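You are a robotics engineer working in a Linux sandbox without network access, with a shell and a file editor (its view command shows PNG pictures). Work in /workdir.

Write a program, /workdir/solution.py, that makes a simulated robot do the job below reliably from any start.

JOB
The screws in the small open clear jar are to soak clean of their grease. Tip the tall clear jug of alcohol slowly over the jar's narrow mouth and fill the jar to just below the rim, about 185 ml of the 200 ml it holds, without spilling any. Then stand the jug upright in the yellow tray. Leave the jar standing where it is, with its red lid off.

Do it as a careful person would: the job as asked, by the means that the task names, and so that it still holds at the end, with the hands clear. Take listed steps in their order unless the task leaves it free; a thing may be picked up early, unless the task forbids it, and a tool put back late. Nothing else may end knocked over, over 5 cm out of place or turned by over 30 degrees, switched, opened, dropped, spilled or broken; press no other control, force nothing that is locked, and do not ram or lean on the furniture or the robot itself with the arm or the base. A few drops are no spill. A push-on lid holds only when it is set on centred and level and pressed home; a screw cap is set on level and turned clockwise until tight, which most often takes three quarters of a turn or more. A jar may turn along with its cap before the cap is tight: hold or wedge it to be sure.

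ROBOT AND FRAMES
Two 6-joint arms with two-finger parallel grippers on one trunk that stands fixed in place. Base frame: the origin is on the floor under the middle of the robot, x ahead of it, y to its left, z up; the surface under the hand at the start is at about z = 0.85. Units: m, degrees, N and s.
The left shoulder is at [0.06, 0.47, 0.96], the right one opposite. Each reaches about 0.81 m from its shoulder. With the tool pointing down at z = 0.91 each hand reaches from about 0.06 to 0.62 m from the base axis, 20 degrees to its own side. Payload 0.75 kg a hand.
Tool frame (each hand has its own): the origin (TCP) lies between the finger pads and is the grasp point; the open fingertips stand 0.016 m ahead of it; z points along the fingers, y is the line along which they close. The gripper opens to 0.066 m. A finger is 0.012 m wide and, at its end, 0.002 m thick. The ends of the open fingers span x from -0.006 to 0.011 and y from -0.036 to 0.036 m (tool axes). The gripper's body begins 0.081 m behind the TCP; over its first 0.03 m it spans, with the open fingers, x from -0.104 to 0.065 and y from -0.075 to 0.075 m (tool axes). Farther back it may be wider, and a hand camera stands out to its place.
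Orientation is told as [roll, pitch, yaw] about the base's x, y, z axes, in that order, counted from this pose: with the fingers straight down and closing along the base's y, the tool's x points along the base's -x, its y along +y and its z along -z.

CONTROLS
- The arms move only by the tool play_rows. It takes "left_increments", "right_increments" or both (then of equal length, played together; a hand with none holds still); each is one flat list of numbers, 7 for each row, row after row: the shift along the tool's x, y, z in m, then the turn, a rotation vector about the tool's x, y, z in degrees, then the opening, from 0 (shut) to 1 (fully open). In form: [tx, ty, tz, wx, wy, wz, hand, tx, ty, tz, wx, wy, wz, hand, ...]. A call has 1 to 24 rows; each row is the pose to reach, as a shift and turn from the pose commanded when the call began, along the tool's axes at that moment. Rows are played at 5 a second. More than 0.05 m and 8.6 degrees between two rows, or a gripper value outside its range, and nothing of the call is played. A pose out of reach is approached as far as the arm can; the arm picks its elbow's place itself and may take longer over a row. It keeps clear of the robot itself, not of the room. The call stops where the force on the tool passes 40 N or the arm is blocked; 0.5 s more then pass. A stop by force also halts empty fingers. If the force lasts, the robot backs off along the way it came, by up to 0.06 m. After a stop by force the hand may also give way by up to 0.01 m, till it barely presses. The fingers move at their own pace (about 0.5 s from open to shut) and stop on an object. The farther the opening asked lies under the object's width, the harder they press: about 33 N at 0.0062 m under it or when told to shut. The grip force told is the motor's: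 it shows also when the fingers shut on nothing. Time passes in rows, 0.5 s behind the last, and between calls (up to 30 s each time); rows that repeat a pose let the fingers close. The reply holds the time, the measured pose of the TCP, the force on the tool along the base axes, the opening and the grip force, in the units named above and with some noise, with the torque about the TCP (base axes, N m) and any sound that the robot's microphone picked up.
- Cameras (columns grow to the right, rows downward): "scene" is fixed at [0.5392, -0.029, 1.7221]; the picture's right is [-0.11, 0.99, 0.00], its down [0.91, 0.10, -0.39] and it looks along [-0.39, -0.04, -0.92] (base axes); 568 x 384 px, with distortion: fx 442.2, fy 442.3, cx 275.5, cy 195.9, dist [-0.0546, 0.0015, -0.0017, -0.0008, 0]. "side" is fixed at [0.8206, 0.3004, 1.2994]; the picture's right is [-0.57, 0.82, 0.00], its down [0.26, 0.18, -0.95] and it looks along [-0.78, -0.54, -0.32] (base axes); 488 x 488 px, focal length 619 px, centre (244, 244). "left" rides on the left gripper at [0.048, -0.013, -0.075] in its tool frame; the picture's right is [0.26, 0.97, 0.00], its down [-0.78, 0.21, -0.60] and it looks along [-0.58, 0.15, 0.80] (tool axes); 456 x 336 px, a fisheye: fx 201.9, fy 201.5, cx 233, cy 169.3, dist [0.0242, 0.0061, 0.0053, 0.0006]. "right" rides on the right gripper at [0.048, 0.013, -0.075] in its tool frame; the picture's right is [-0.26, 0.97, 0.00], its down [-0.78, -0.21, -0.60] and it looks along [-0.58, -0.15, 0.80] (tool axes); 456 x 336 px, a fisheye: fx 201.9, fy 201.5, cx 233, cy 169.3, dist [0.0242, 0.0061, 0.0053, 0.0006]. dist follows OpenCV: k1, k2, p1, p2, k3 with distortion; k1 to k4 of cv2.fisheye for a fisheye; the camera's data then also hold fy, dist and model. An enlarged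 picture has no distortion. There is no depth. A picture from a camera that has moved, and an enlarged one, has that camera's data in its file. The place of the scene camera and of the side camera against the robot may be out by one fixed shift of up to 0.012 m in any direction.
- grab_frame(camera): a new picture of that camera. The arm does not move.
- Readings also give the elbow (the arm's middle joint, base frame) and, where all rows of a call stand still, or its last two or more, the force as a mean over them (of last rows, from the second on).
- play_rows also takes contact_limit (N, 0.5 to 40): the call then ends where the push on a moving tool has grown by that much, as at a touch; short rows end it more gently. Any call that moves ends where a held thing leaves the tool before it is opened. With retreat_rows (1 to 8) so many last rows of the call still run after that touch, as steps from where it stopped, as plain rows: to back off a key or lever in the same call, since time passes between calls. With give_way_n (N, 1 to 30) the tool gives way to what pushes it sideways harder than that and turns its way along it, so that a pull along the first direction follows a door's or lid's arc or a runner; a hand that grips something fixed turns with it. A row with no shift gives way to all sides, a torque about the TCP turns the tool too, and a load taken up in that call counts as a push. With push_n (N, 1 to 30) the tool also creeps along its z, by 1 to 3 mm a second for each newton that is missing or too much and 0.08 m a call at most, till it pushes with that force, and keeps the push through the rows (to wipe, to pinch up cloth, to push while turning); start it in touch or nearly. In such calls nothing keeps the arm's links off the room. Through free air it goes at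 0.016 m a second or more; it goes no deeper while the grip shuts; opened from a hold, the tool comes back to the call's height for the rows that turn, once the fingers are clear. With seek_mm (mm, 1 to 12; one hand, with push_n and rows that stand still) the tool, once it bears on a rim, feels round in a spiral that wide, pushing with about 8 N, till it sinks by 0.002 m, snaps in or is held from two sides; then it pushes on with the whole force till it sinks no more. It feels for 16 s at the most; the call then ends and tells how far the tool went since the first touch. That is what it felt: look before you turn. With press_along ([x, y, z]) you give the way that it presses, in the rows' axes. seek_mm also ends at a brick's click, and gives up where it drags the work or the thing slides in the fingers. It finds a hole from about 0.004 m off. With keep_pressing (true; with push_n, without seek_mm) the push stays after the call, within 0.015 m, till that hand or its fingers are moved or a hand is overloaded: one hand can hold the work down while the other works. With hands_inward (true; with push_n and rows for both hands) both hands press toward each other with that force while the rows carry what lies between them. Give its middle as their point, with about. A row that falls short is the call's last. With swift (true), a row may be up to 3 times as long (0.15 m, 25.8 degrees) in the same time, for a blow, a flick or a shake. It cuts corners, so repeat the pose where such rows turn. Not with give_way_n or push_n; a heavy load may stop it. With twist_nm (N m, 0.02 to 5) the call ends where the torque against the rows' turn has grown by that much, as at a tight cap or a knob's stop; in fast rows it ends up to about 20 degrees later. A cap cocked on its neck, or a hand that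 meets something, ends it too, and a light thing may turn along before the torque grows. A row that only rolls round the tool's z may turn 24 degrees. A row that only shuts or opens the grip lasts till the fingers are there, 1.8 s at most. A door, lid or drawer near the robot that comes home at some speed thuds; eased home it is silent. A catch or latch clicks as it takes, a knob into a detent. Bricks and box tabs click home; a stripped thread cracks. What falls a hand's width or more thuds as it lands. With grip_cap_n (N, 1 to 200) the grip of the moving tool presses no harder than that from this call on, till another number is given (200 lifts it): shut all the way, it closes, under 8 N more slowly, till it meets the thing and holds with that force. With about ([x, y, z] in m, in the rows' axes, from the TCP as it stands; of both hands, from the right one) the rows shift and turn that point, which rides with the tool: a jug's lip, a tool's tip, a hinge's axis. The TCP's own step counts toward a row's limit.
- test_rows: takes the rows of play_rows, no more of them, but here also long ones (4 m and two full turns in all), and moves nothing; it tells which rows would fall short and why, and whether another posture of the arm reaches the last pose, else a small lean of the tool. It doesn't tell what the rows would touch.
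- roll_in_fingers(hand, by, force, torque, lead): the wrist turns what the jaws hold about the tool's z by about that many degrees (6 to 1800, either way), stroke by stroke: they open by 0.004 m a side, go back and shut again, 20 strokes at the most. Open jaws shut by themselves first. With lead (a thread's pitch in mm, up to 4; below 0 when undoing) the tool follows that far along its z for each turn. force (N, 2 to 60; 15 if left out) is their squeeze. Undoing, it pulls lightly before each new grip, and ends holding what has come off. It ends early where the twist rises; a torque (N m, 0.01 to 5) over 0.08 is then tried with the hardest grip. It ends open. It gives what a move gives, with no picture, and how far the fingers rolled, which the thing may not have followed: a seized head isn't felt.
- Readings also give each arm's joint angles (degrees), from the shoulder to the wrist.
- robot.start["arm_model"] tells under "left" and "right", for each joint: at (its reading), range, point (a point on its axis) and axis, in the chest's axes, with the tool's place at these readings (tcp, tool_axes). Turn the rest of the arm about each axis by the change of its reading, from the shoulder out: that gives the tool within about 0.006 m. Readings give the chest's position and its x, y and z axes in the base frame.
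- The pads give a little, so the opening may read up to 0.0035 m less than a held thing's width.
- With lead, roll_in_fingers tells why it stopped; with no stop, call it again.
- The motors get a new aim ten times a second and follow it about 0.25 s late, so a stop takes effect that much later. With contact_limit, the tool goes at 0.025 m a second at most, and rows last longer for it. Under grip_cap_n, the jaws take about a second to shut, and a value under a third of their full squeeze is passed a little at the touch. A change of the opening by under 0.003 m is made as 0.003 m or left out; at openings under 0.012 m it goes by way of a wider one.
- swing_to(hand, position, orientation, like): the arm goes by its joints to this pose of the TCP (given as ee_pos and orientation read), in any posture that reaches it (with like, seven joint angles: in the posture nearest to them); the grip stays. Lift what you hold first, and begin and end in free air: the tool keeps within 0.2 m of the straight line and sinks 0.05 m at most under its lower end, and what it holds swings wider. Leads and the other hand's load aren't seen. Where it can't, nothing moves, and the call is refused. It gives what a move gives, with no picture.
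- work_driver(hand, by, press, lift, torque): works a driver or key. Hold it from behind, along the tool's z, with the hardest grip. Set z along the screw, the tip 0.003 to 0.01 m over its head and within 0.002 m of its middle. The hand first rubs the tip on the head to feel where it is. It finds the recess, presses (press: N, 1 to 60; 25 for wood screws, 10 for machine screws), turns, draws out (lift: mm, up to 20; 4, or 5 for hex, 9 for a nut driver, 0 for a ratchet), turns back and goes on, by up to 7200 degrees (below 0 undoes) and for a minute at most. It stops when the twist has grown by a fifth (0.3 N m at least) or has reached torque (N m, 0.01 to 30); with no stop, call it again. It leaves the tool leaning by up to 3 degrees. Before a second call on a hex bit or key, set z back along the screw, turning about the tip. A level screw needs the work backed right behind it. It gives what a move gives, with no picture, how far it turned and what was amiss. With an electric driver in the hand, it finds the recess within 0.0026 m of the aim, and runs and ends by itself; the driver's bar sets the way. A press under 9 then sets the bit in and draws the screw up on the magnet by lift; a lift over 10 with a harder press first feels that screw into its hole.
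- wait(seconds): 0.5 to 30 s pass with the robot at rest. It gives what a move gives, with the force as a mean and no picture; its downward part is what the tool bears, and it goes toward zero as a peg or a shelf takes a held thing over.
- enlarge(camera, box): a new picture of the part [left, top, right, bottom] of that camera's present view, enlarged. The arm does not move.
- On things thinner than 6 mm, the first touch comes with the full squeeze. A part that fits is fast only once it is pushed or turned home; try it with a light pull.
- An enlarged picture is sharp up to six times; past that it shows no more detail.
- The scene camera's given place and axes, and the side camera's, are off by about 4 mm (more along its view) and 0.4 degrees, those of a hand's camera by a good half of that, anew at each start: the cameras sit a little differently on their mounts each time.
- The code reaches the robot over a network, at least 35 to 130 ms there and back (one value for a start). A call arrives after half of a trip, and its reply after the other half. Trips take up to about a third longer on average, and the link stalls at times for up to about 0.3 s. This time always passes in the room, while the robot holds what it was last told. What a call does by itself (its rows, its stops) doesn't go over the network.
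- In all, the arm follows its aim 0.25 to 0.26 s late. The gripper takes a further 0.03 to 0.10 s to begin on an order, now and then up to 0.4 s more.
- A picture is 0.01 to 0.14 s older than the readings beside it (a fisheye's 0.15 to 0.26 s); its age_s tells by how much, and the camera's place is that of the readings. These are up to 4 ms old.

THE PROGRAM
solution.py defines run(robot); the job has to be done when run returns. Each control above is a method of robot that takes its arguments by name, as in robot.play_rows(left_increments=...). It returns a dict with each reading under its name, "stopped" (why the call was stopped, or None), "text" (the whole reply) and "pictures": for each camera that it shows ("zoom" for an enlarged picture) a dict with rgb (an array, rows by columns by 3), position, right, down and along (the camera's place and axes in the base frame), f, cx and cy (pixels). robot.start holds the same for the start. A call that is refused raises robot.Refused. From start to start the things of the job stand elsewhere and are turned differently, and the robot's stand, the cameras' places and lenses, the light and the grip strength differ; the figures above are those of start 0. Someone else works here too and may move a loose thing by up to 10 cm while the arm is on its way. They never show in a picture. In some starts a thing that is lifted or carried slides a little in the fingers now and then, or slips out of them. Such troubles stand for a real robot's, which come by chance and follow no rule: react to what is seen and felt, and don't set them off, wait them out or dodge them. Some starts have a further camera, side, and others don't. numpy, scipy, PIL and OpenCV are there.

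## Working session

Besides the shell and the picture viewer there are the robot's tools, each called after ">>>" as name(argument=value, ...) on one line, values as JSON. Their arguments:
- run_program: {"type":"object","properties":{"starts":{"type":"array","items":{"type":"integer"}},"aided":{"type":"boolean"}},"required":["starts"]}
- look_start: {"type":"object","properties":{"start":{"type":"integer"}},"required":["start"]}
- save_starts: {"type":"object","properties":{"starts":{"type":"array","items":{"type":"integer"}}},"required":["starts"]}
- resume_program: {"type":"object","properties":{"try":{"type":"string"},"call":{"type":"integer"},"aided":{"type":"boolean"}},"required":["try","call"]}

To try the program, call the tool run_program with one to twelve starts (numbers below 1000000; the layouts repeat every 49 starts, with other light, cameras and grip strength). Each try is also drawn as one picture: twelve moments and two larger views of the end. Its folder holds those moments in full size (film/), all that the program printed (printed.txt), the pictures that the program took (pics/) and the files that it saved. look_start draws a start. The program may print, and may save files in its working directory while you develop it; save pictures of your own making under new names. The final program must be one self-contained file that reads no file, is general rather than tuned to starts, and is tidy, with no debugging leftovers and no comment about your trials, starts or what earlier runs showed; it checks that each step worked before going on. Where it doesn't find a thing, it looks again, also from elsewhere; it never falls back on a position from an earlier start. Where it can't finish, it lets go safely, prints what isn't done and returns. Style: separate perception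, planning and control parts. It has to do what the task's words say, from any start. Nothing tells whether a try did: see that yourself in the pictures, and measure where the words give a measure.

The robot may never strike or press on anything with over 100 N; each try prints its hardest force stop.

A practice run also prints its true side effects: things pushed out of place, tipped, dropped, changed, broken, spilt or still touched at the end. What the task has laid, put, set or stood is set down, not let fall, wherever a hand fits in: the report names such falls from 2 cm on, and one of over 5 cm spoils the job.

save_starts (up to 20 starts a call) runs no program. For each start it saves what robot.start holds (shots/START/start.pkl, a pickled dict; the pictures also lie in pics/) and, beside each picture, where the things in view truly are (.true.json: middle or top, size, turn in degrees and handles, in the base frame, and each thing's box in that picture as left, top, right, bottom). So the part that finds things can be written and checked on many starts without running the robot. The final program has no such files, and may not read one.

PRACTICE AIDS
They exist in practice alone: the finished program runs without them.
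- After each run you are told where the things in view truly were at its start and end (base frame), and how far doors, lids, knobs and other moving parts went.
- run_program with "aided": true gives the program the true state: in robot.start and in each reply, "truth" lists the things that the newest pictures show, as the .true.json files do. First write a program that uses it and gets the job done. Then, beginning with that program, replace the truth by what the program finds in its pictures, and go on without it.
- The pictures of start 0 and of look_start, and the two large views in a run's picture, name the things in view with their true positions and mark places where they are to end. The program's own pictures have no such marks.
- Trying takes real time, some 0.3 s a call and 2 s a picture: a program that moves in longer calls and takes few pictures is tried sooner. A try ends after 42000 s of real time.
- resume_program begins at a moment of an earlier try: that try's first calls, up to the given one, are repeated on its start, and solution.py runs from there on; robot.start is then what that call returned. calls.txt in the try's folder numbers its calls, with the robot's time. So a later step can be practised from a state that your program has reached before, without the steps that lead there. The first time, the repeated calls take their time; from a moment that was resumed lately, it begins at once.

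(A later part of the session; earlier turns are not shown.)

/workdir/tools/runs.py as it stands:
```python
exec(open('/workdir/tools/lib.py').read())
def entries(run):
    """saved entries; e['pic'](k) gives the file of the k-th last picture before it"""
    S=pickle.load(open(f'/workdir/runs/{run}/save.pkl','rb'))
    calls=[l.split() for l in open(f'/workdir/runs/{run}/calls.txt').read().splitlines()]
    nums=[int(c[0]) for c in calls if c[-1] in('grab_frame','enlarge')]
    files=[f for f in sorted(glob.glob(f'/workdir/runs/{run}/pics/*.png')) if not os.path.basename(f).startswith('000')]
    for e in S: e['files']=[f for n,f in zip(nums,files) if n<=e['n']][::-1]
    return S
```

View /workdir/my/a.png

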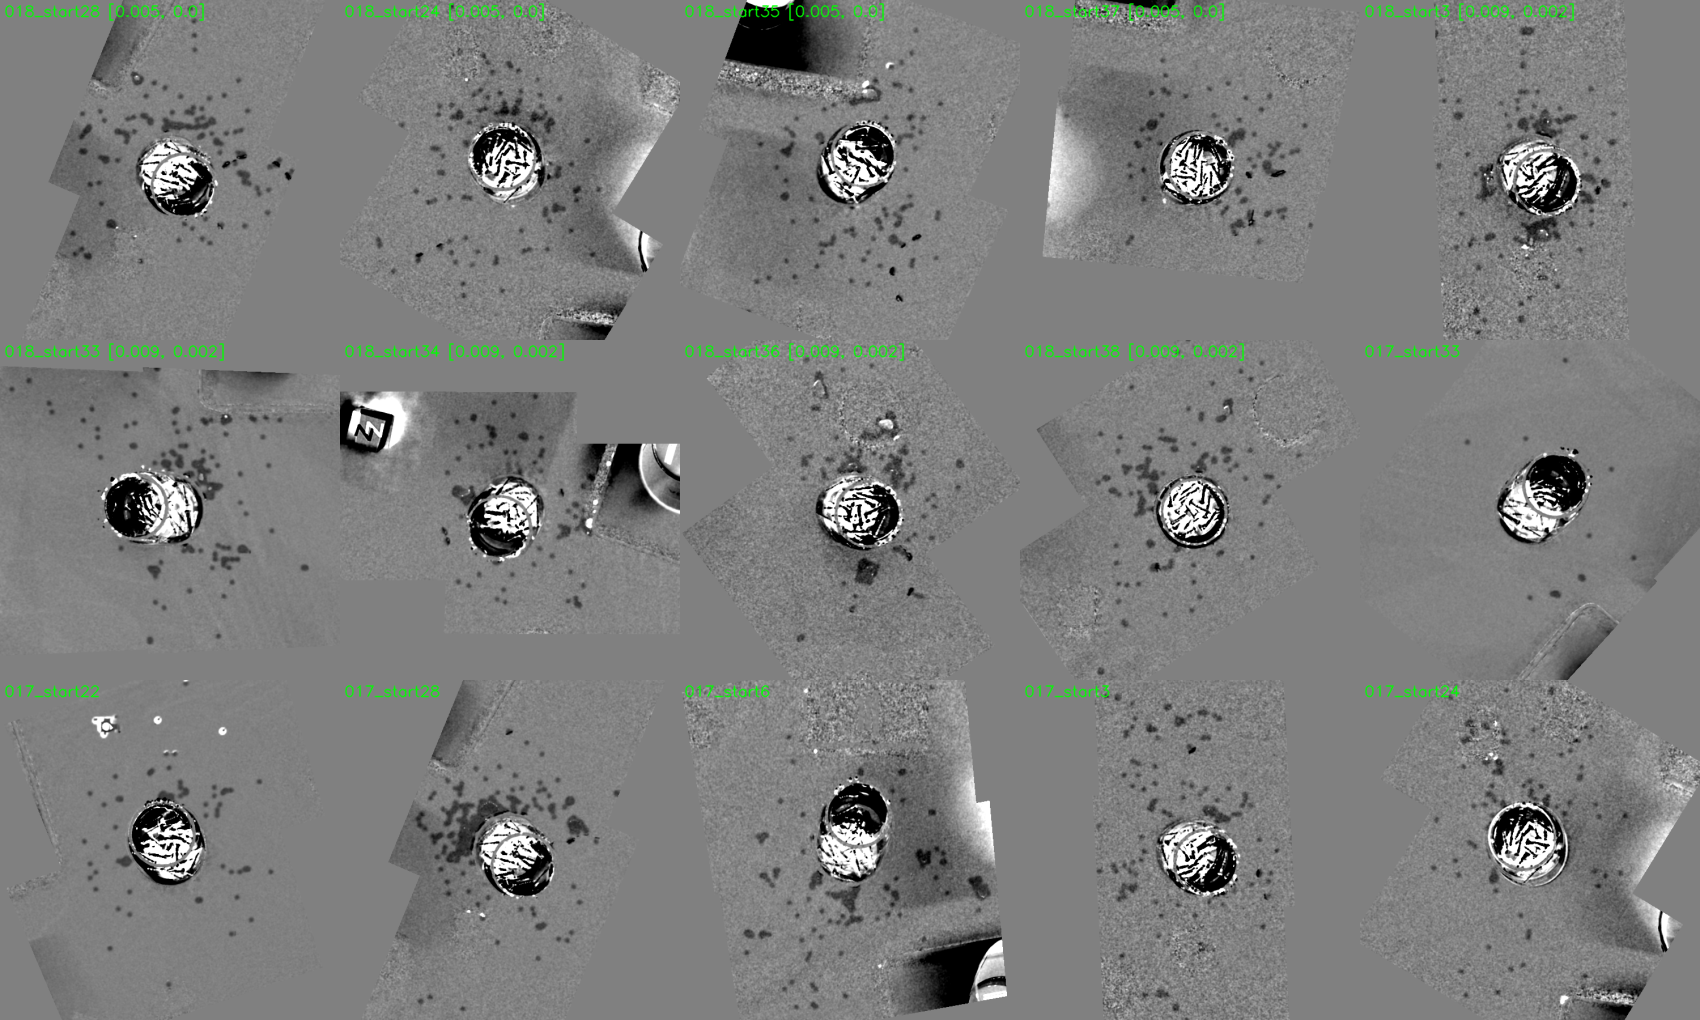

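```bash
cd /workdir; cat exp/sweep1.py; echo ------; cat exp/dev4.py; ls my; cat tools/build.sh
```

```text
# ---- sweep of pour styles
def outflow(volume,tilt):
    over=tilt-tilt_holding(volume)
    return max(over*over-4,0) if over>0 else 0.0
STYLES=[ # name, onset rate, rate, ahead at brim+3/+9/+17, clearance, target, rows per call, extra pictures
 ('A',2,2,(6,0,-6),3,165,24,0),
 ('B',4,4,(3,-4,-8),3,165,24,0),
 ('C',6,6,(0,-6,-10),3,165,24,0),
 ('D',1,1,(6,3,0),3,165,24,0),
 ('E',8,2,(4,0,-4),3,165,24,0),
 ('F',2,2,(6,0,-6),10,165,24,0),
 ('G',2,2,(6,0,-6),0.5,165,24,0),
 ('H',2,2,(0,0,0),3,165,24,0),
 ('I',4,4,(2,0,-2),3,165,24,0),
 ('J',2,2,(6,0,-6),3,35,24,0),
 ('K',6,6,(4,0,-6),3,35,24,0),
 ('L',2,2,(6,0,-6),3,60,4,3),
]
name,R0,R1,AH,CL,TARGET,NROWS,PICS=STYLES[(START//49)%12]
AIM_AHEAD=[a/1000 for a in AH];WALL_CLEARANCE=CL/1000
log('style',STYLES[(START//49)%12])
def back_rows(t): return list(t-11*eased(4))
def flowed(v,t0,tilts):
    for t in tilts:
        for k in range(4): v-=0.05*outflow(v,t0+(t-t0)*(k+1)/4)
        t0=t
    return v
def _fill(p):
    v=p.carrier.volume;robot=p.arm.robot
    while True:
        tilts=[];t=p.tilt;done=False
        while len(tilts)<NROWS:
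            n=t+0.2*(R0 if t<p.brim+6 else R1)
            v2=flowed(v,t,[n])
            if p.total_ml-flowed(v2,n,back_rows(n))>TARGET or n>LAST_TILT: done=True;break
            tilts.append(n);t=n;v=v2
        poses=list(pouring_pose(p.ring,p.plan.yaw,np.array(tilts),p.brim)) if tilts else []
        if done:
            b=np.array(back_rows(t));back=list(pouring_pose(p.ring,p.plan.yaw,b,p.brim+b-t,0.004*eased(4)))
            if len(poses)>20: p.arm.follow(p.carrier.grip.tool(np.array(poses)));poses=[];log('split')
            keep('rows',start=p.tilt,tilts=tilts+list(b))
            p.arm.follow(p.carrier.grip.tool(np.array(poses+back)));v=flowed(v,t,b)
            log('cut at %.1f model %.0f'%(t,p.total_ml-v));p.measure();break
        keep('rows',start=p.tilt,tilts=tilts)
        p.arm.follow(p.carrier.grip.tool(np.array(poses)));p.measure()
        if p.tilt>p.brim:
            for k in range(PICS): p.closer(apply(p.seen_ring,0.02*UP),0.04);keep('level',ring=p.seen_ring,ff=p.total_ml-v)
        v=flowed(v,t,[t]*(5+2*PICS));log('model %.0f'%(p.total_ml-v))
    robot.wait(seconds=1.0)
    p.closer(apply(p.seen_ring,-0.01*UP),0.055);keep('level',ring=p.seen_ring,ff=p.total_ml-v)
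def _prun(p):
    p.take_places()
    try: p.line_up();_fill(p)
    except Setback:
        if p.carrier.holding: p.stop_flow();p.withdraw()
        raise
    p.withdraw()
Pour.run=_prun
MOST_LEGS=4
------
# ---- dev instrumentation
import time as _time, pickle as _pickle, os as _os, traceback as _tb
np.set_printoptions(precision=4,suppress=True,linewidth=200)
try: START=int(_os.getcwd().split('start')[-1])
except Exception: START=-1
_log=open('log.txt','w');_T=[0.0,0]
def log(*a):
    print('%5.1f #%d'%tuple(_T),*a,file=_log);_log.flush()
def mm(v): return np.round(np.asarray(v)*1000,1)
def st(s): return '[%5.1f %5.1f %5.1f %5.1f]'%(s[0]*1e3,s[1]*1e3,s[2]*1e3-15.5,s[3])
class Logged:
    def __init__(s,robot): s._r=robot;s.start=robot.start;s.Refused=robot.Refused;s.t0=_time.time();s.last=robot.start
    def __getattr__(s,k):
        def call(**kw):
            r=getattr(s._r,k)(**kw);_T[1]+=1;s.last=r
            if r.get('t'): _T[0]=r['t']
            return r
        return call
def thing(r,name):
    for t in r.get('truth',[]):
        if t['name']==name: return t
def wrap(owner,name,after):
    f=owner[name] if isinstance(owner,dict) else getattr(owner,name)
    def g(*a,**k):
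        t=_time.process_time()
        try: r=f(*a,**k)
        except Setback as e:
            log(name,'SETBACK',e);raise
        x=after(r,*a)
        if x is not None: log(name,x,'(%.2fs)'%(_time.process_time()-t))
        return r
    if isinstance(owner,dict): owner[name]=g
    else: setattr(owner,name,g)
G=globals();SAVE=[]
def keep(kind,**k):
    SAVE.append(dict(kind=kind,t=_T[0],n=_T[1],**k))
def dump(): _pickle.dump(SAVE,open('save.pkl','wb'))
def _wet(b,robot):
    for dx in (-0.07,0.07): enlarge(robot,'scene',b.overview,b.jar*[1,1,0]+[dx,0,0.85],0.085);keep('wet',jar=b.jar)
    dump();return ''
wrap(G,'survey',lambda b,*a:_wet(b,a[0])+f'jug {mm(b.jug)} jar {mm(b.jar)} tray {mm(origin(b.tray))}')
wrap(G,'plan_leg',lambda l,*a:l and f'{l.name} lean {l.lean} pours {l.pours} tray {l.to_tray} cost {l.cost:.1f}')
wrap(G,'search_jug',lambda r,v,g,*a:(keep('fit_jug',guess=g[len(g)//2],fit=r[0],q=r[1]),None if not v.fisheye else f'{mm(origin(r[0])-origin(g[0]))} lean {angle_between(axis_of(r[0]),axis_of(g[0])):.1f} q {r[1]:.2f}')[1])
wrap(G,'jug_surface',lambda r,v,j:(keep('surface',jug=j,r=r),f'{mm(r[0])} V {jug_volume(r[0]):.0f} score {r[1]:.2f}')[1])
wrap(G,'search_held_jug',lambda r,v,g,*a:f'{mm(origin(r[0])-origin(g))} q {r[1]:.2f}')
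wrap(G,'find_tray',lambda r,v,*a:f'{mm(origin(r[0]))} share {r[1]:.2f} ')
wrap(Carrier,'track',lambda r,c:(keep('track',jug=c.jug(),tool=c.arm.pose),f'centre {mm(origin(c.grip.held))} axis {np.round(axis_of(c.grip.held),3)} depth {mm(c.grip.depth())} q {c.quality:.2f} gap {c.arm.gap} tilt {angle_between(axis_of(c.jug()),c.grip.up):.1f} '+str((thing(c.arm.robot.last,"alcohol jug") or {}).get("tilt","")))[1])
wrap(Carrier,'reach_for',lambda r,c,*a:f'offset {mm(c.offset)} up {c.grip.up}')
wrap(Carrier,'set_down',lambda r,c,j:f'at {mm(r)} vs plan {mm(r+c.offset-origin(j))}')
wrap(Carrier,'let_go',lambda r,c:'')
wrap(Arm,'follow',lambda r,a,p,*k:f'{a.name} n {len(p)} err {mm(origin(a.pose)-origin(p[-1]))} {separation(a.pose,p[-1])[1]:.1f} ease {a.links.ease(np.array(p)).min():.0f} z {a.pose[2,3]:.4f} F {norm(a.robot.last[a.name+"_contact_force"]):.0f}')
wrap(Pour,'take_places',lambda r,p:f'yaw {p.plan.yaw} skew {p.plan.skew} brim {p.brim():.1f} seen {mm(origin(p.seen_ring)-p.carrier.bench.jar)} {axis_of(p.seen_ring)} eye {wrapped(azimuth(p.wide.position-origin(p.seen_ring))-p.plan.yaw):.0f} {norm(p.wide.position-origin(p.seen_ring)):.2f}')
_M={}
def _side(r,p,reach):
    _M.clear();_M['exp']=lip_state(p.ring,p.carrier.jug());_M['obs']=r.state;_M['q']=r.quality
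    keep('side',ring=p.seen_ring,exp=_M['exp'],obs=_M['obs'])
wrap(Pour,'sight_from_side',_side)
wrap(Sighting,'from_hand',lambda r,*a:_M.update(hand=r))
wrap(Sighting,'from_above',lambda r,*a:_M.update(above=r))
def _m(r,p,*a):
    jug=p.carrier.jug();s=lip_state(p.ring,jug)
    keep('measure',yaw=p.plan.yaw,held=p.carrier.grip.held,up=p.carrier.grip.up,sag=p.arm.sag,command=p.arm.command,volume=p.volume,wide={k:v for k,v in vars(p.wide).items() if k!='rgb'},jar=p.carrier.bench.jar,ring=p.seen_ring,state=s,jug=jug,myring=p.ring,**_M)
    sl=np.radians(90-s[3])-JUG_TAPER;c=(s[2]-RING_TO_MOUTH-(JAR_NECK_R+s[0])*np.tan(sl))*np.cos(sl)
    votes='hand '+('-' if _M.get('hand') is None else '%.1f'%(_M['hand']*1e3))+(' above %.1f %.1f q%.2f'%(_M['above'][0]*1e3,*_M['above'][1:]) if 'above' in _M else '')
    true=(thing(p.arm.robot.last,"alcohol jug") or {}).get("tilt","")
    return f'{int(r)} exp {st(_M["exp"])} obs {st(_M["obs"])} q{_M["q"]:.2f} -> {st(s)} gap {c*1e3:.1f} {votes} true {true}'
wrap(Pour,'measure',_m)
def _pp(r,ring,yaw,volume,start,wanted):
    t=angle_between(axis_of(ring),axis_of(r));keep('portion',volume=volume,start=start,wanted=wanted,tilts=t,amount=wanted)
    return f'V {volume:.0f} brim {tilt_holding(volume):.1f} start {start:.1f} peak {t.max():.1f} rows {len(t)} amount {wanted:.0f}'
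wrap(G,'plan_portion',_pp)
wrap(G,'jar_content',lambda r,views,ring,exp,doubt:(keep('level',ring=ring,expected=exp,result=r,count=len(views)),dump(),f'expected {exp:.0f} seen {r[0]:.0f} level {np.interp(r[0],JAR_VOLUMES,LEVELS)*1e3:.1f} clear {r[1]:.2f}')[2])
def _withdraw(p):
    if p.carrier.holding() and p.ring is not None:
        p.arm.recover();p.carrier.track();log('tilt after %.1f'%p.tilts(p.arm.pose))
        p.carrier.carry(p.plan.stage,checked=False)
        p.closer(apply(p.seen_ring,-0.015*UP),0.055);keep('calm',ring=p.seen_ring)
    p.watcher.park()
Pour.withdraw=_withdraw
_play=Arm.play
def _p(a,c):
    q0=a.links.joints(a.pose);c0=a.links.joints(a.command);_play(a,c)
    SAVE.append(dict(kind='play',t=_T[0],n=_T[1],name=a.name,q0=q0,c0=c0,c=a.links.joints(np.array(c)),q=a.links.joints(a.pose),gap=a.gap,read=a.robot.last[a.name+'_joint angles'],force=a.robot.last[a.name+'_contact_force']))
Arm.play=_p
_run=run
def run(robot):
    robot=Logged(robot)
    try: _run(robot)
    except Exception:
        log(_tb.format_exc());print(_tb.format_exc()[-600:])
    keep('end');dump();log('end real %.0f'%(_time.time()-robot.t0))
a.png
b_fit_old.py
c1.py
d1.pkl
d1.py
ds.pkl
ds.py
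e17.py
e18.py
e19.py
e20.py
ev1.py
ev2.py
ev3.py
ev4.py
ev5.py
ev6.py
j1.pkl
j1.py
j2.py
j3.py
j4.py
j4_0.txt
j4_1.txt
j5.py
lags.pkl
levels.pkl
lv.py
lv2.py
lv3.py
m1.png
m1.py
m2.png
m2.py
m3.py
o0.txt
o1.txt
o2.txt
p0.txt
p1.txt
s1.py
s2.py
s3.py
s4.py
t1.py
t10.py
t11.py
t12.py
t13.py
t14.py
t2.py
t3.py
t4.py
t5.py
t6.py
t7.py
t8.py
t9.py
u1.py
u2.py
u3.py
u4.py
u5.py
v1.pkl
v1.py
v2.py
v3.py
v4.py
v5.py
w1.py
w2.py
w3.py
w4.py
w5.py
w6.py
w7.py
wet.py
wet2.py
wet3.py
x1.py
x2.py
x3.py
x4.py
x5.py
x6.py
x7.py
y1.py
y2.py
z1.py
z2.py
z3.py
#!/bin/bash
# usage: build.sh [extra files]
cd /workdir; python - "$@" <<'P'
import sys,glob
parts=[open(f).read().strip('\n') for f in sorted(glob.glob('src/*.py'))+sys.argv[1:]]
open('solution.py','w').write('\n\n\n'.join(parts)+'\n')
compile(open('solution.py').read(),'solution.py','exec')
P
```

```bash
cd /workdir; for r in runs/009* runs/010* runs/011* runs/012* runs/015* runs/016*; do echo -n "$r: "; grep -h -E "style" $r/log.txt $r/printed.txt 2>/dev/null | head -1 | cut -c1-200 | tr '\n' ' '; echo; done | grep style; ls runs/018_start3 runs/018_start3/film; cat runs/018_start3/calls.txt | sed -n 60,100p | cut -c1-150
```

```text
runs/010_start102:   0.0 #0 style ('C', 6, 6, (0, -6, -10), 3, 165, 24, 0) 
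runs/010_start151:   0.0 #0 style ('D', 1, 1, (6, 3, 0), 3, 165, 24, 0) 
runs/010_start200:   0.0 #0 style ('E', 8, 2, (4, 0, -4), 3, 165, 24, 0) 
runs/010_start249:   0.0 #0 style ('F', 2, 2, (6, 0, -6), 10, 165, 24, 0) 
runs/010_start298:   0.0 #0 style ('G', 2, 2, (6, 0, -6), 0.5, 165, 24, 0) 
runs/010_start347:   0.0 #0 style ('H', 2, 2, (0, 0, 0), 3, 165, 24, 0) 
runs/010_start396:   0.0 #0 style ('I', 4, 4, (2, 0, -2), 3, 165, 24, 0) 
runs/010_start4:   0.0 #0 style ('A', 2, 2, (6, 0, -6), 3, 165, 24, 0) 
runs/010_start445:   0.0 #0 style ('J', 2, 2, (6, 0, -6), 3, 35, 24, 0) 
runs/010_start494:   0.0 #0 style ('K', 6, 6, (4, 0, -6), 3, 35, 24, 0) 
runs/010_start53:   0.0 #0 style ('B', 4, 4, (3, -4, -8), 3, 165, 24, 0) 
runs/010_start543:   0.0 #0 style ('L', 2, 2, (6, 0, -6), 3, 60, 4, 3) 
runs/018_start3:
calls.txt
film
film.png
log.txt
pics
printed.txt
save.pkl
solution.py

runs/018_start3/film:
00_0s.png
01_15s.png
02_33s.png
03_44s.png
04_64s.png
05_77s.png
06_100s.png
07_123s.png
08_148s.png
09_163s.png
10_178s.png
11_199s.png
60 86.0 s play_rows
61 86.1 s grab_frame
62 90.0 s play_rows
63 93.8 s play_rows
64 94.0 s grab_frame
65 94.1 s enlarge
66 94.3 s enlarge
67 96.5 s play_rows
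68 96.6 s grab_frame
69 96.8 s grab_frame
70 97.0 s enlarge
71 97.5 s enlarge
72 99.7 s play_rows
73 99.8 s grab_frame
74 100.0 s enlarge
75 100.2 s enlarge
76 101.8 s play_rows
77 102.0 s grab_frame
78 102.1 s enlarge
79 102.4 s enlarge
80 108.0 s play_rows
81 108.2 s enlarge
82 108.4 s enlarge
83 108.6 s enlarge
84 108.9 s enlarge
85 109.2 s grab_frame
86 109.3 s enlarge
87 109.7 s enlarge
88 114.1 s play_rows
89 114.2 s enlarge
90 114.5 s enlarge
91 114.7 s enlarge
92 114.9 s enlarge
93 115.2 s grab_frame
94 118.9 s play_rows
95 119.0 s grab_frame
96 119.2 s enlarge
97 123.1 s play_rows
98 127.0 s play_rows
99 132.8 s play_rows
100 132.9 s grab_frame
```

```bash
cd /workdir; cat my/wet.py; ls runs/010_start4 runs/010_start4/pics | head -80; for r in runs/010*; do echo $r; tail -n 12 $r/log.txt | grep -E "cut|measure" | cut -c1-170 | tail -2; done
```

```text
exec(open('/workdir/tools/runs.py').read())
import re
ims=[];labs=[]
for run in sys.argv[1:]:
    fs=sorted(glob.glob(f'runs/{run}/pics/*scene.png'))
    a,b=load(fs[1]),load(fs[-1])
    log=open(f'runs/{run}/log.txt').read()
    jar=np.array([float(x) for x in re.findall(r'jar \[([^\]]*)\]',log)[0].split()])/1000
    yaw=float(re.findall(r'take_places yaw (\S+)',log)[-1])
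    s=np.arange(-0.2,0.2,0.001)
    g=mesh(s,s,[0.0]);P=jar*[1,1,0]+0.85*UP+g[:,1:2]*heading(yaw)-g[:,0:1]*heading(yaw+90)
    A,B=[np.log(sample(cv2.GaussianBlur(v.rgb,(0,0),0.6),v.project(P).reshape(400,400,2))+10).mean(-1) for v in (a,b)]
    d=B-A;d-=np.median(d)
    ims.append(cv2.cvtColor(np.clip(128+d*900,0,255).astype(np.uint8),cv2.COLOR_GRAY2BGR));labs.append(run)
cv2.imwrite('my/a.png',tile(ims,3,600,labs))
runs/010_start4:
calls.txt
film
film.png
log.txt
pics
printed.txt
save.pkl
solution.py

runs/010_start4/pics:
000_left.json
000_left.png
000_right.json
000_right.png
000_scene.json
000_scene.png
000_side.json
000_side.png
003_scene.json
003_scene.png
004_zoom.json
004_zoom.png
005_zoom.json
005_zoom.png
006_zoom.json
006_zoom.png
007_zoom.json
007_zoom.png
010_right.json
010_right.png
012_right.json
012_right.png
014_right.json
014_right.png
017_right.json
017_right.png
020_right.json
020_right.png
022_right.json
022_right.png
025_right.json
025_right.png
028_right.json
028_right.png
032_left.json
032_left.png
033_zoom.json
033_zoom.png
034_zoom.json
034_zoom.png
036_right.json
036_right.png
037_right.json
037_right.png
038_zoom.json
038_zoom.png
039_zoom.json
039_zoom.png
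041_right.json
041_right.png
042_zoom.json
042_zoom.png
044_zoom.json
044_zoom.png
046_right.json
046_right.png
047_zoom.json
047_zoom.png
048_zoom.json
048_zoom.png
051_right.json
051_right.png
052_zoom.json
052_zoom.png
055_right.json
055_right.png
056_zoom.json
056_zoom.png
058_right.json
runs/010_start102
runs/010_start151
runs/010_start200
runs/010_start249
runs/010_start298
runs/010_start347
runs/010_start396
runs/010_start4
runs/010_start445
runs/010_start494
runs/010_start53
runs/010_start543
```

```bash
cd /workdir; for r in 017_start33 017_start22 018_start33 017_start28 018_start3; do echo == $r; grep -E "take_places|measure|portion|jar_content|follow" runs/$r/log.txt | awk '/take_places/{f=1} f' | head -16 | cut -c1-210; done
```

```text
== 017_start33
 35.5 #34 take_places yaw -50.0 skew -35 brim 54.3 seen [  0.7   7.7 -15.3] [-0.0719 -0.0026  0.9974] eye 115 0.28 (0.43s)
 38.0 #35 follow right n 7 err [ 2.9 -0.5  0.4] 0.5 ease 16 z 1.0129 F 25 (0.03s)
 38.0 #39 measure 1 exp [  3.0   1.9  51.2  44.3] obs [ -2.5   9.1  59.9  44.2] q0.69 -> [ -0.5   5.1  58.1  44.2] gap 25.4 hand 6.0 above 4.6 44.2 q0.54 true 44 (0.61s)
 41.1 #40 follow right n 9 err [3.2 0.2 2.8] 0.4 ease 16 z 0.9954 F 22 (0.10s)
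 41.1 #43 measure 1 exp [  2.9   2.6  37.0  46.2] obs [  2.5   6.1  40.0  45.8] q0.71 -> [  4.2   2.7  38.5  46.0] gap 9.4 hand 3.5 above 2.2 46.0 q0.54 true 46 (0.37s)
 43.1 #44 follow right n 5 err [-0.4  0.2  1.1] 0.1 ease 25 z 0.9851 F 24 (0.07s)
 43.1 #47 measure 1 exp [  0.1   0.0  25.7  47.9] obs [  0.5   3.6  28.6  47.5] q0.71 -> [  2.7  -0.6  26.7  47.8] gap 2.8 hand 1.0 above -1.7 47.9 q0.55 true 48 (0.37s)
 43.1 #47 plan_portion V 273 brim 54.3 start 47.8 peak 70.7 rows 24 amount 115 (0.00s)
 49.0 #48 follow right n 24 err [ 0.1 -0.  -1.3] 0.3 ease 30 z 0.9917 F 10 (0.26s)
 49.0 #52 jar_content expected 112 seen 103 level -29.0 clear 0.34 (0.07s)
 49.0 #55 measure 1 exp [  0.8   1.0  20.0  59.4] obs [  0.9   5.4  21.2  58.5] q0.69 -> [  2.7   1.8  19.6  58.7] gap 3.7 hand 2.5 above 1.6 58.0 q0.56 true 58 (0.42s)
 49.0 #55 plan_portion V 170 brim 64.2 start 58.7 peak 78.0 rows 21 amount 81 (0.00s)
 55.0 #56 follow right n 21 err [-0.5 -0.1  2.1] 0.3 ease 36 z 1.0001 F 10 (0.26s)
 55.0 #60 jar_content expected 185 seen 182 level 4.5 clear 0.35 (0.06s)
 59.7 #62 follow right n 15 err [-3.1 -0.1  0.4] 0.7 ease 18 z 1.0635 F 9 (0.22s)
 64.0 #65 follow left n 18 err [-2.2  1.9  0.1] 0.2 ease 17 z 1.1164 F 16 (0.15s)
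== 017_start22
 75.4 #61 take_places SETBACK the jug has slid too far in the fingers
 77.2 #63 follow left n 4 err [-1.4  0.2  1.1] 0.3 ease 16 z 1.0193 F 30 (0.01s)
 80.8 #65 follow left n 12 err [ 0.6 -1.2 -2.2] 0.7 ease 16 z 1.0039 F 27 (0.01s)
 81.9 #67 follow left n 2 err [-1.8 -1.  -0.5] 0.4 ease 25 z 0.9970 F 30 (0.01s)
 83.3 #69 follow left n 3 err [-0.8 -0.5  3.2] 0.3 ease 27 z 0.9953 F 28 (0.00s)
 84.5 #70 follow left n 3 err [1.7 1.3 0.7] 0.3 ease 28 z 0.9878 F 5 (0.00s)
 85.7 #71 follow left n 3 err [-0.9 -0.4  0.9] 0.3 ease 30 z 0.9831 F 6 (0.00s)
 86.9 #72 follow left n 3 err [2.2 0.6 3.2] 0.6 ease 31 z 0.9804 F 23 (0.00s)
 88.1 #73 follow left n 3 err [1.8 0.6 8. ] 0.9 ease 33 z 0.9802 F 25 (0.00s)
 92.2 #76 follow left n 3 err [-0.1  1.2  4.1] 0.5 ease 29 z 0.9972 F 10 (0.01s)
 93.8 #77 follow left n 5 err [ 0.4 -0.   1.5] 0.5 ease 26 z 1.0647 F 8 (0.01s)
 98.9 #78 follow left n 22 err [ 0.8 -1.1  3.7] 0.5 ease 14 z 1.1540 F 14 (0.01s)
104.5 #84 follow left n 13 err [-0.5 -1.3 -0.6] 0.3 ease 14 z 1.1242 F 16 (0.01s)
107.8 #85 follow left n 13 err [ 1.1  1.3 -1.1] 0.6 ease 24 z 1.0416 F 19 (0.01s)
110.0 #87 follow left n 6 err [0.5 1.  0.1] 0.3 ease 33 z 0.9976 F 19 (0.01s)
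112.6 #89 follow left n 9 err [-0.5 -0.6 -0.4] 0.3 ease 37 z 0.9449 F 8 (0.01s)
== 018_start33
 44.2 #34 take_places yaw -180.0 skew 50 brim 55.4 seen [ -4.8  17.5 -17.2] [-0.0772 -0.053   0.9956] eye -86 0.23 (0.60s)
 47.9 #35 follow right n 13 err [-0.9 -0.2 -3.7] 0.8 ease 3 z 1.0142 F 27 (0.03s)
 47.9 #39 measure 1 exp [  7.8  -1.7  54.5  44.8] obs [ 14.1   0.5  57.2  42.8] q0.68 -> [ 14.1  -5.2  59.5  43.3] gap 15.3 hand - above -7.0 43.7 q0.40 true 43 (0.58s)
 51.0 #40 follow right n 9 err [ 0.2  1.2 -1. ] 0.3 ease 14 z 1.0003 F 28 (0.06s)
 51.0 #43 measure 1 exp [  7.0  -2.4  40.3  47.3] obs [  8.9  -2.5  38.2  47.7] q0.62 -> [  8.9  -2.3  38.1  47.4] gap 7.2 hand - above -2.1 47.4 q0.43 true 47 (0.36s)
 52.6 #44 follow right n 3 err [-0.4 -0.1 -1.6] 0.3 ease 20 z 0.9941 F 28 (0.04s)
 52.6 #47 measure 1 exp [  7.8  -1.3  30.1  48.7] obs [  7.1  -0.9  30.6  48.7] q0.65 -> [  7.1  -0.8  30.5  48.7] gap 3.6 hand - above -0.1 48.6 q0.44 true 48 (0.35s)
 52.6 #47 plan_portion V 263 brim 55.4 start 48.7 peak 71.7 rows 24 amount 115 (0.00s)
 58.5 #48 follow right n 24 err [-0.2 -0.9  2.6] 0.2 ease 24 z 1.0042 F 11 (0.24s)
 58.5 #52 jar_content expected 112 seen 112 level -26.0 clear 0.24 (0.07s)
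 58.5 #55 measure 1 exp [  6.8   0.7  28.5  60.7] obs [  7.8   1.0  25.7  60.3] q0.61 -> [  7.7   2.0  25.3  60.3] gap 7.5 hand - above 2.6 60.0 q0.47 true 60 (0.45s)
 58.5 #55 plan_portion V 157 brim 65.5 start 60.3 peak 78.4 rows 19 amount 72 (0.00s)
 64.0 #56 follow right n 19 err [-0.4  0.7  1.9] 0.4 ease 38 z 1.0084 F 10 (0.25s)
 64.0 #60 jar_content expected 184 seen 180 level 3.5 clear 0.27 (0.05s)
 69.4 #62 follow right n 19 err [-0.9  0.4  3.2] 0.5 ease 3 z 1.0663 F 16 (0.14s)
 72.9 #65 follow left n 14 err [-1.4 -0.   0.4] 0.3 ease 35 z 1.0965 F 9 (0.01s)
== 017_start28
132.8 #107 take_places yaw 100.0 skew 0 brim 52.9 seen [  7.6 -10.7   3.2] [-0.0119  0.002   0.9999] eye 101 0.29 (0.51s)
135.3 #108 follow left n 6 err [ 2.3  1.4 -2.5] 0.6 ease 20 z 1.0228 F 5 (0.03s)
135.3 #112 measure 1 exp [  2.7  -2.4  50.2  42.6] obs [ -8.5   7.7  41.0  43.0] q0.57 -> [ -7.0   2.9  39.3  43.3] gap 15.6 hand 14.5 above 2.8 43.6 q0.48 true 43 (0.65s)
137.7 #113 follow left n 4 err [-0.4 -0.3 -1.7] 0.2 ease 45 z 1.0192 F 24 (0.06s)
137.7 #116 measure 1 exp [  1.4   0.3  35.1  44.6] obs [ -1.9   6.9  35.3  44.6] q0.58 -> [ -0.1   1.2  33.3  44.8] gap 7.5 hand 13.0 above 1.2 45.1 q0.47 true 45 (0.38s)
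139.7 #117 follow left n 4 err [-0.3  0.8 -0.1] 0.2 ease 45 z 1.0151 F 22 (0.04s)
139.7 #120 measure 1 exp [  1.7   0.3  26.8  46.6] obs [ -1.1   7.6  29.1  46.3] q0.55 -> [  0.8   1.5  26.9  46.6] gap 3.4 hand 12.5 above 1.5 46.8 q0.45 true 46 (0.35s)
139.7 #120 plan_portion V 286 brim 52.9 start 46.6 peak 69.4 rows 24 amount 115 (0.00s)
145.8 #121 follow left n 24 err [-0.1 -0.1 -3.1] 0.2 ease 43 z 1.0221 F 11 (0.27s)
145.8 #125 jar_content expected 111 seen 120 level -23.0 clear 0.19 (0.08s)
145.8 #128 measure 1 exp [  1.0   0.3  18.5  59.0] obs [ -5.5  11.0  21.4  59.4] q0.58 -> [ -3.1   3.4  18.7  59.3] gap 6.0 hand 15.5 above 4.1 59.5 q0.53 true 59 (0.41s)
145.8 #128 plan_portion V 168 brim 64.5 start 59.3 peak 76.3 rows 18 amount 64 (0.00s)
151.4 #129 follow left n 18 err [0.2 0.6 8.8] 0.6 ease 45 z 1.0369 F 9 (0.27s)
151.4 #133 jar_content expected 184 seen 193 level 11.0 clear 0.37 (0.07s)
155.9 #135 follow left n 13 err [-1.4  0.4  4.7] 0.5 ease 15 z 1.0832 F 25 (0.20s)
160.1 #138 follow right n 17 err [-1.  -0.2  0.6] 0.5 ease 42 z 1.1007 F 19 (0.14s)
== 018_start3
 93.8 #66 take_places yaw 90.0 skew 0 brim 53.3 seen [ 5.6 -1.7  2.2] [-0.0167  0.0764  0.9969] eye 98 0.33 (0.51s)
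 96.5 #67 follow left n 6 err [-0.9  1.6 -1.2] 0.6 ease 18 z 1.0236 F 3 (0.02s)
 96.5 #71 measure 1 exp [ 10.5   0.2  58.4  43.1] obs [ 10.9  12.5  67.6  43.3] q0.67 -> [ 11.7  -2.2  62.5  43.9] gap 19.9 hand - above -3.2 44.4 q0.45 true 44 (0.56s)
 99.7 #72 follow left n 7 err [ 0.1 -1.2 -1.9] 0.2 ease 26 z 1.0040 F 26 (0.06s)
 99.7 #75 measure 1 exp [  8.7   0.5  42.0  45.3] obs [  6.7   5.1  45.4  44.9] q0.74 -> [  7.4  -0.8  43.4  45.7] gap 10.6 hand -3.0 above -0.9 46.4 q0.48 true 45 (0.35s)
101.8 #76 follow left n 4 err [-0.8 -0.5 -1.3] 0.4 ease 33 z 0.9950 F 27 (0.03s)
101.8 #79 measure 1 exp [  9.2   0.8  33.4  46.4] obs [  8.9   5.8  35.3  45.8] q0.71 -> [  9.6  -0.6  33.1  46.0] gap 1.8 hand -2.0 above -1.1 45.7 q0.51 true 46 (0.37s)
101.8 #79 plan_portion V 283 brim 53.3 start 46.0 peak 69.4 rows 24 amount 115 (0.00s)
108.0 #80 follow left n 24 err [-1.2 -0.2 -0.4] 0.3 ease 40 z 1.0053 F 12 (0.27s)
108.0 #84 jar_content expected 107 seen 117 level -24.0 clear 0.32 (0.06s)
108.0 #87 measure 1 exp [  8.7   0.6  29.5  58.8] obs [  8.7   8.9  34.8  58.3] q0.69 -> [  9.4   0.5  32.0  59.2] gap 11.7 hand -3.0 above 1.1 60.0 q0.58 true 59 (0.47s)
108.0 #87 plan_portion V 171 brim 64.1 start 59.2 peak 76.3 rows 18 amount 67 (0.00s)
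114.1 #88 follow left n 18 err [ 0.8  0.5 10.9] 0.9 ease 42 z 1.0168 F 9 (0.23s)
114.1 #92 jar_content expected 184 seen 185 level 6.5 clear 0.36 (0.07s)
118.9 #94 follow left n 13 err [-0.1 -0.3  3. ] 0.7 ease 16 z 1.0684 F 20 (0.12s)
123.1 #97 follow right n 16 err [-3.1 -0.8  0.1] 0.8 ease 39 z 1.0971 F 15 (0.01s)
```

```bash
cd /workdir; sed -i 's/tile(ims,3,600,labs)/tile(ims,4,420,labs)/' my/wet.py; python my/wet.py 010_start4 010_start53 010_start102 010_start151 010_start200 010_start249 010_start298 010_start347 010_start396 010_start445 010_start494 010_start543; for s in 4 53 102 151 200 249 298 347 396 445 494 543; do echo == $s; grep -E "style|cut|measure" runs/010_start$s/log.txt | tail -n 4 | cut -c1-150; done
```

```text
== 4
 47.7 #45 measure 1 exp [  0.1   0.8  18.0  62.7] obs [  0.1  -3.2  16.1  62.4] 0.59 -> [  0.6   0.8  15.5  62.6] gap 3.2 true 63 (0.13s)
 53.3 #48 measure 1 exp [ -8.2  -0.5  13.6  72.4] obs [ -7.2   1.6  11.3  72.2] 0.52 -> [ -7.7  -0.5  12.2  72.3] gap 7.2 true 72 (0.12s)
 56.5 #49 cut at 75.5 model 163
 56.5 #51 measure 1 exp [ -5.9  -2.4  15.1  64.5] obs [ -5.8  -2.0  17.1  64.6] 0.49 -> [ -5.8  -2.4  16.8  64.5] gap 7.9 true 64 (0.12s)
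== 53
 44.0 #44 measure 1 exp [  1.7   0.5  27.4  49.0] obs [  2.2  -2.1  27.7  48.8] 0.53 -> [  2.3  -0.5  27.4  48.9] gap 4.3 true 49 votes -2.1 -0.5 -1.2
 49.8 #47 measure 1 exp [ -7.3  -0.3  13.5  68.1] obs [ -6.3  -2.6  11.7  67.6] 0.52 -> [ -6.2  -0.3  11.5  67.8] gap 4.4 true 68 (0.14s)
 52.7 #48 cut at 72.6 model 160
 52.7 #50 measure 1 exp [ -7.6  -1.9  17.5  61.7] obs [ -7.6  -6.1  18.1  61.9] 0.44 -> [ -7.0  -1.9  16.9  61.8] gap 7.4 true 62 (0.12s)
== 102
  0.0 #0 style ('C', 6, 6, (0, -6, -10), 3, 165, 24, 0)
 25.1 #21 follow SETBACK the right arm was stopped (stopped in row 6 (right hand): the held thing left the tool; the commanded pose is now the measure
 25.1 #21 take_places SETBACK the right arm was stopped (stopped in row 6 (right hand): the held thing left the tool; the commanded pose is now the me
<run_path>.Setback: the right arm was stopped (stopped in row 6 (right hand): the held thing left the tool; the commanded pose is now the measured one
== 151
 64.3 #51 measure 1 exp [  1.2  -0.7  16.2  67.7] obs [  0.8  -5.6  16.8  67.4] 0.49 -> [  1.4  -0.7  15.4  67.5] gap 5.4 true 68 (0.12s)
 70.2 #54 measure 1 exp [ -0.8  -0.3  11.3  72.6] obs [ -1.8  -4.9  11.8  72.4] 0.51 -> [ -1.1  -0.3  10.5  72.5] gap 4.0 true 72 (0.13s)
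 74.8 #55 cut at 75.3 model 164
 74.8 #57 measure 1 exp [ -0.0  -0.5  21.2  64.3] obs [ -0.5  -6.7  23.9  64.3] 0.43 -> [  0.2  -0.5  21.8  64.3] gap 10.0 true 64 (0.13s)
== 200
 42.3 #42 measure 1 exp [  2.6  -0.2  24.5  53.7] obs [  2.2  -5.6  25.2  53.4] 0.58 -> [  2.8  -1.0  24.0  53.6] gap 4.3 true 53 votes -5.6 -1.5 -0.3
 48.0 #45 measure 1 exp [ -4.2   0.3  16.2  71.0] obs [ -4.5  -6.1  13.8  70.6] 0.56 -> [ -3.5   0.3  12.7  70.8] gap 5.9 true 71 (0.12s)
 52.6 #46 cut at 76.4 model 163
 52.6 #48 measure 1 exp [ -4.3  -0.4  16.8  65.0] obs [ -5.0  -7.4  18.5  65.1] 0.51 -> [ -3.9  -0.4  16.4  65.0] gap 7.0 true 65 (0.11s)
== 249
 48.7 #45 measure 1 exp [  0.1   0.7  27.6  63.5] obs [ -0.7  -2.0  25.9  63.6] 0.48 -> [ -0.2   0.7  25.5  63.5] gap 13.2 true 63 (0.14s)
 54.3 #48 measure 1 exp [ -6.7  -1.1  20.6  73.5] obs [ -6.4   0.5  19.8  73.1] 0.44 -> [ -6.7  -1.1  20.4  73.3] gap 15.2 true 73 (0.12s)
 57.1 #49 cut at 75.7 model 164
 57.1 #51 measure 1 exp [ -5.9  -0.8  25.5  64.7] obs [ -6.2  -5.9  27.1  64.6] 0.43 -> [ -5.4  -0.8  25.5  64.6] gap 15.8 true 64 (0.11s)
== 298
 53.3 #45 measure 1 exp [  0.4  -1.3  16.9  65.2] obs [  0.9  -5.2  15.9  65.2] 0.58 -> [  1.4  -1.3  15.2  65.2] gap 4.0 true 64 (0.16s)
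 59.1 #48 measure 1 exp [ -5.2   0.7   9.8  74.7] obs [ -5.7  -4.5  10.1  74.5] 0.57 -> [ -4.9   0.7   8.8  74.6] gap 4.0 true 74 (0.12s)
 62.3 #49 cut at 77.4 model 163
 62.3 #51 measure 1 exp [ -6.3  -1.0  11.1  66.4] obs [ -6.5  -3.0  13.6  66.1] 0.57 -> [ -6.1  -1.0  12.5  66.2] gap 4.8 true 66 (0.12s)
== 347
 48.8 #45 measure 1 exp [ -0.4  -0.4  16.8  61.4] obs [ -0.6  -6.4  17.1  61.2] 0.60 -> [  0.1  -0.4  15.6  61.3] gap 2.9 true 61 (0.13s)
 54.5 #48 measure 1 exp [ -0.2   0.2  16.9  71.1] obs [ -0.1  -7.2  16.3  70.7] 0.60 -> [  0.7   0.2  14.7  70.9] gap 6.7 true 71 (0.11s)
 57.7 #49 cut at 74.1 model 165
 57.7 #51 measure 1 exp [ -0.9  -1.9  20.6  63.3] obs [  4.0  32.6  16.4  63.5] 0.57 -> [ -0.7  -1.9  25.4  63.4] gap 13.2 true 63 (0.12s)
== 396
 44.9 #42 measure 1 exp [  0.4  -1.0  20.3  55.9] obs [  0.6  -7.2  22.4  55.5] 0.60 -> [  1.1  -2.1  20.8  55.7] gap 3.9 true 55 votes -7.2 -1.5 -2.8
 50.8 #45 measure 1 exp [ -4.3  -0.1  13.6  75.0] obs [ -4.8  -8.1  12.9  74.6] 0.64 -> [ -3.7  -0.1  11.1  74.8] gap 6.1 true 74 (0.14s)
 53.5 #46 cut at 78.8 model 161
 53.5 #48 measure 1 exp [ -2.2  -0.6  12.1  67.6] obs [ -3.1  -6.7  14.8  67.5] 0.62 -> [ -2.1  -0.6  12.8  67.5] gap 4.2 true 67 (0.13s)
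== 445
 44.5 #42 measure 1 exp [  4.0   0.1  26.9  50.3] obs [  3.9  -3.9  27.6  50.1] 0.59 -> [  4.4  -0.5  26.7  50.2] gap 3.4 true 50 votes -3.9 0.0 -1.0 
 50.3 #45 measure 1 exp [  0.3   0.0  18.9  59.7] obs [  0.3  -4.6  18.6  59.2] 0.58 -> [  0.9   0.0  17.5  59.4] gap 3.2 true 59 (0.13s)
 52.0 #46 cut at 59.4 model 41
 52.0 #48 measure 1 exp [  1.0  -2.2  30.5  48.6] obs [  0.5  -5.8  33.3  48.8] 0.53 -> [  1.0  -2.2  31.9  48.7] gap 8.4 true 49 (0.16s)
== 494
 91.0 #76 measure 1 exp [  3.3   1.0  33.1  52.5] obs [  3.8  -2.0  33.6  52.6] 0.53 -> [  3.9   0.1  33.1  52.6] gap 10.5 true 53 votes -2.0 1.0 -0.4
 93.2 #80 measure 1 exp [  2.7  -0.6  22.6  55.0] obs [  2.9  -2.4  23.2  55.0] 0.60 -> [  3.0  -1.2  22.9  55.0] gap 4.2 true 55 votes -2.4 -0.5 -1.6
 96.9 #81 cut at 65.8 model 27
 96.9 #83 measure 1 exp [  1.2  -1.9  27.5  55.0] obs [  1.7  -3.4  28.2  55.1] 0.51 -> [  1.7  -1.9  27.8  55.1] gap 9.0 true 55 (0.13s)
== 543
 52.9 #66 measure 1 exp [ -0.0  -0.5  19.1  63.8] obs [ -0.8  -6.6  19.8  63.8] 0.56 -> [  0.3  -0.5  18.1  63.8] gap 6.4 true 64 (0.14s)
 54.8 #72 measure 1 exp [ -1.5  -0.4  13.7  65.6] obs [ -3.0  -3.8  16.0  65.3] 0.60 -> [ -2.2  -0.4  14.7  65.4] gap 5.0 true 65 (0.11s)
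 56.9 #76 cut at 65.8 model 59
 56.9 #78 measure 1 exp [  1.3  -3.0  28.8  54.8] obs [  1.5  -5.0  30.8  55.3] 0.50 -> [  1.8  -3.0  29.9  55.0] gap 10.8 true 55 (0.11s)Traceback (most recent call last):
  File "/workdir/my/wet.py", line 9, in <module>
    yaw=float(re.findall(r'take_places yaw (\S+)',log)[-1])
              ~~~~~~~~~~~~~~~~~~~~~~~~~~~~~~~~~~~~~~~~^^^^
IndexError: list index out of range
```

View /workdir/my/a.png

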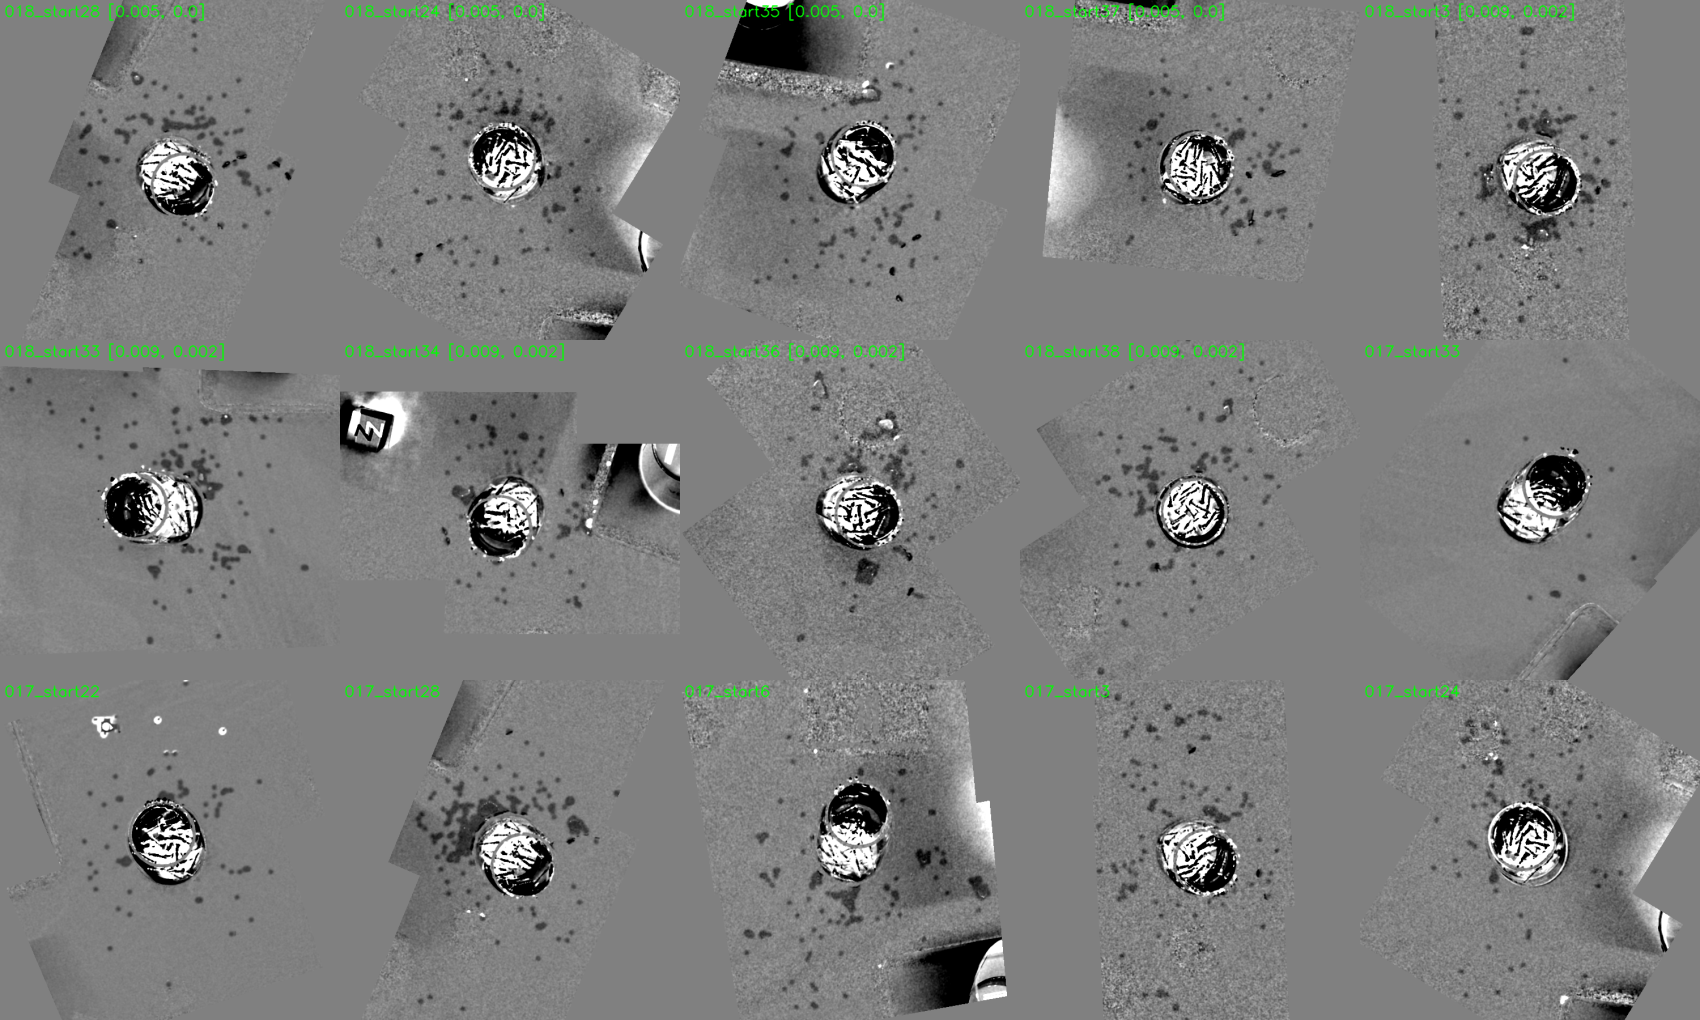

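```bash
cd /workdir; python my/wet.py 010_start4 010_start53 010_start151 010_start200 010_start249 010_start298 010_start347 010_start396 010_start445 010_start494 010_start543
```

```text
(no output)
```

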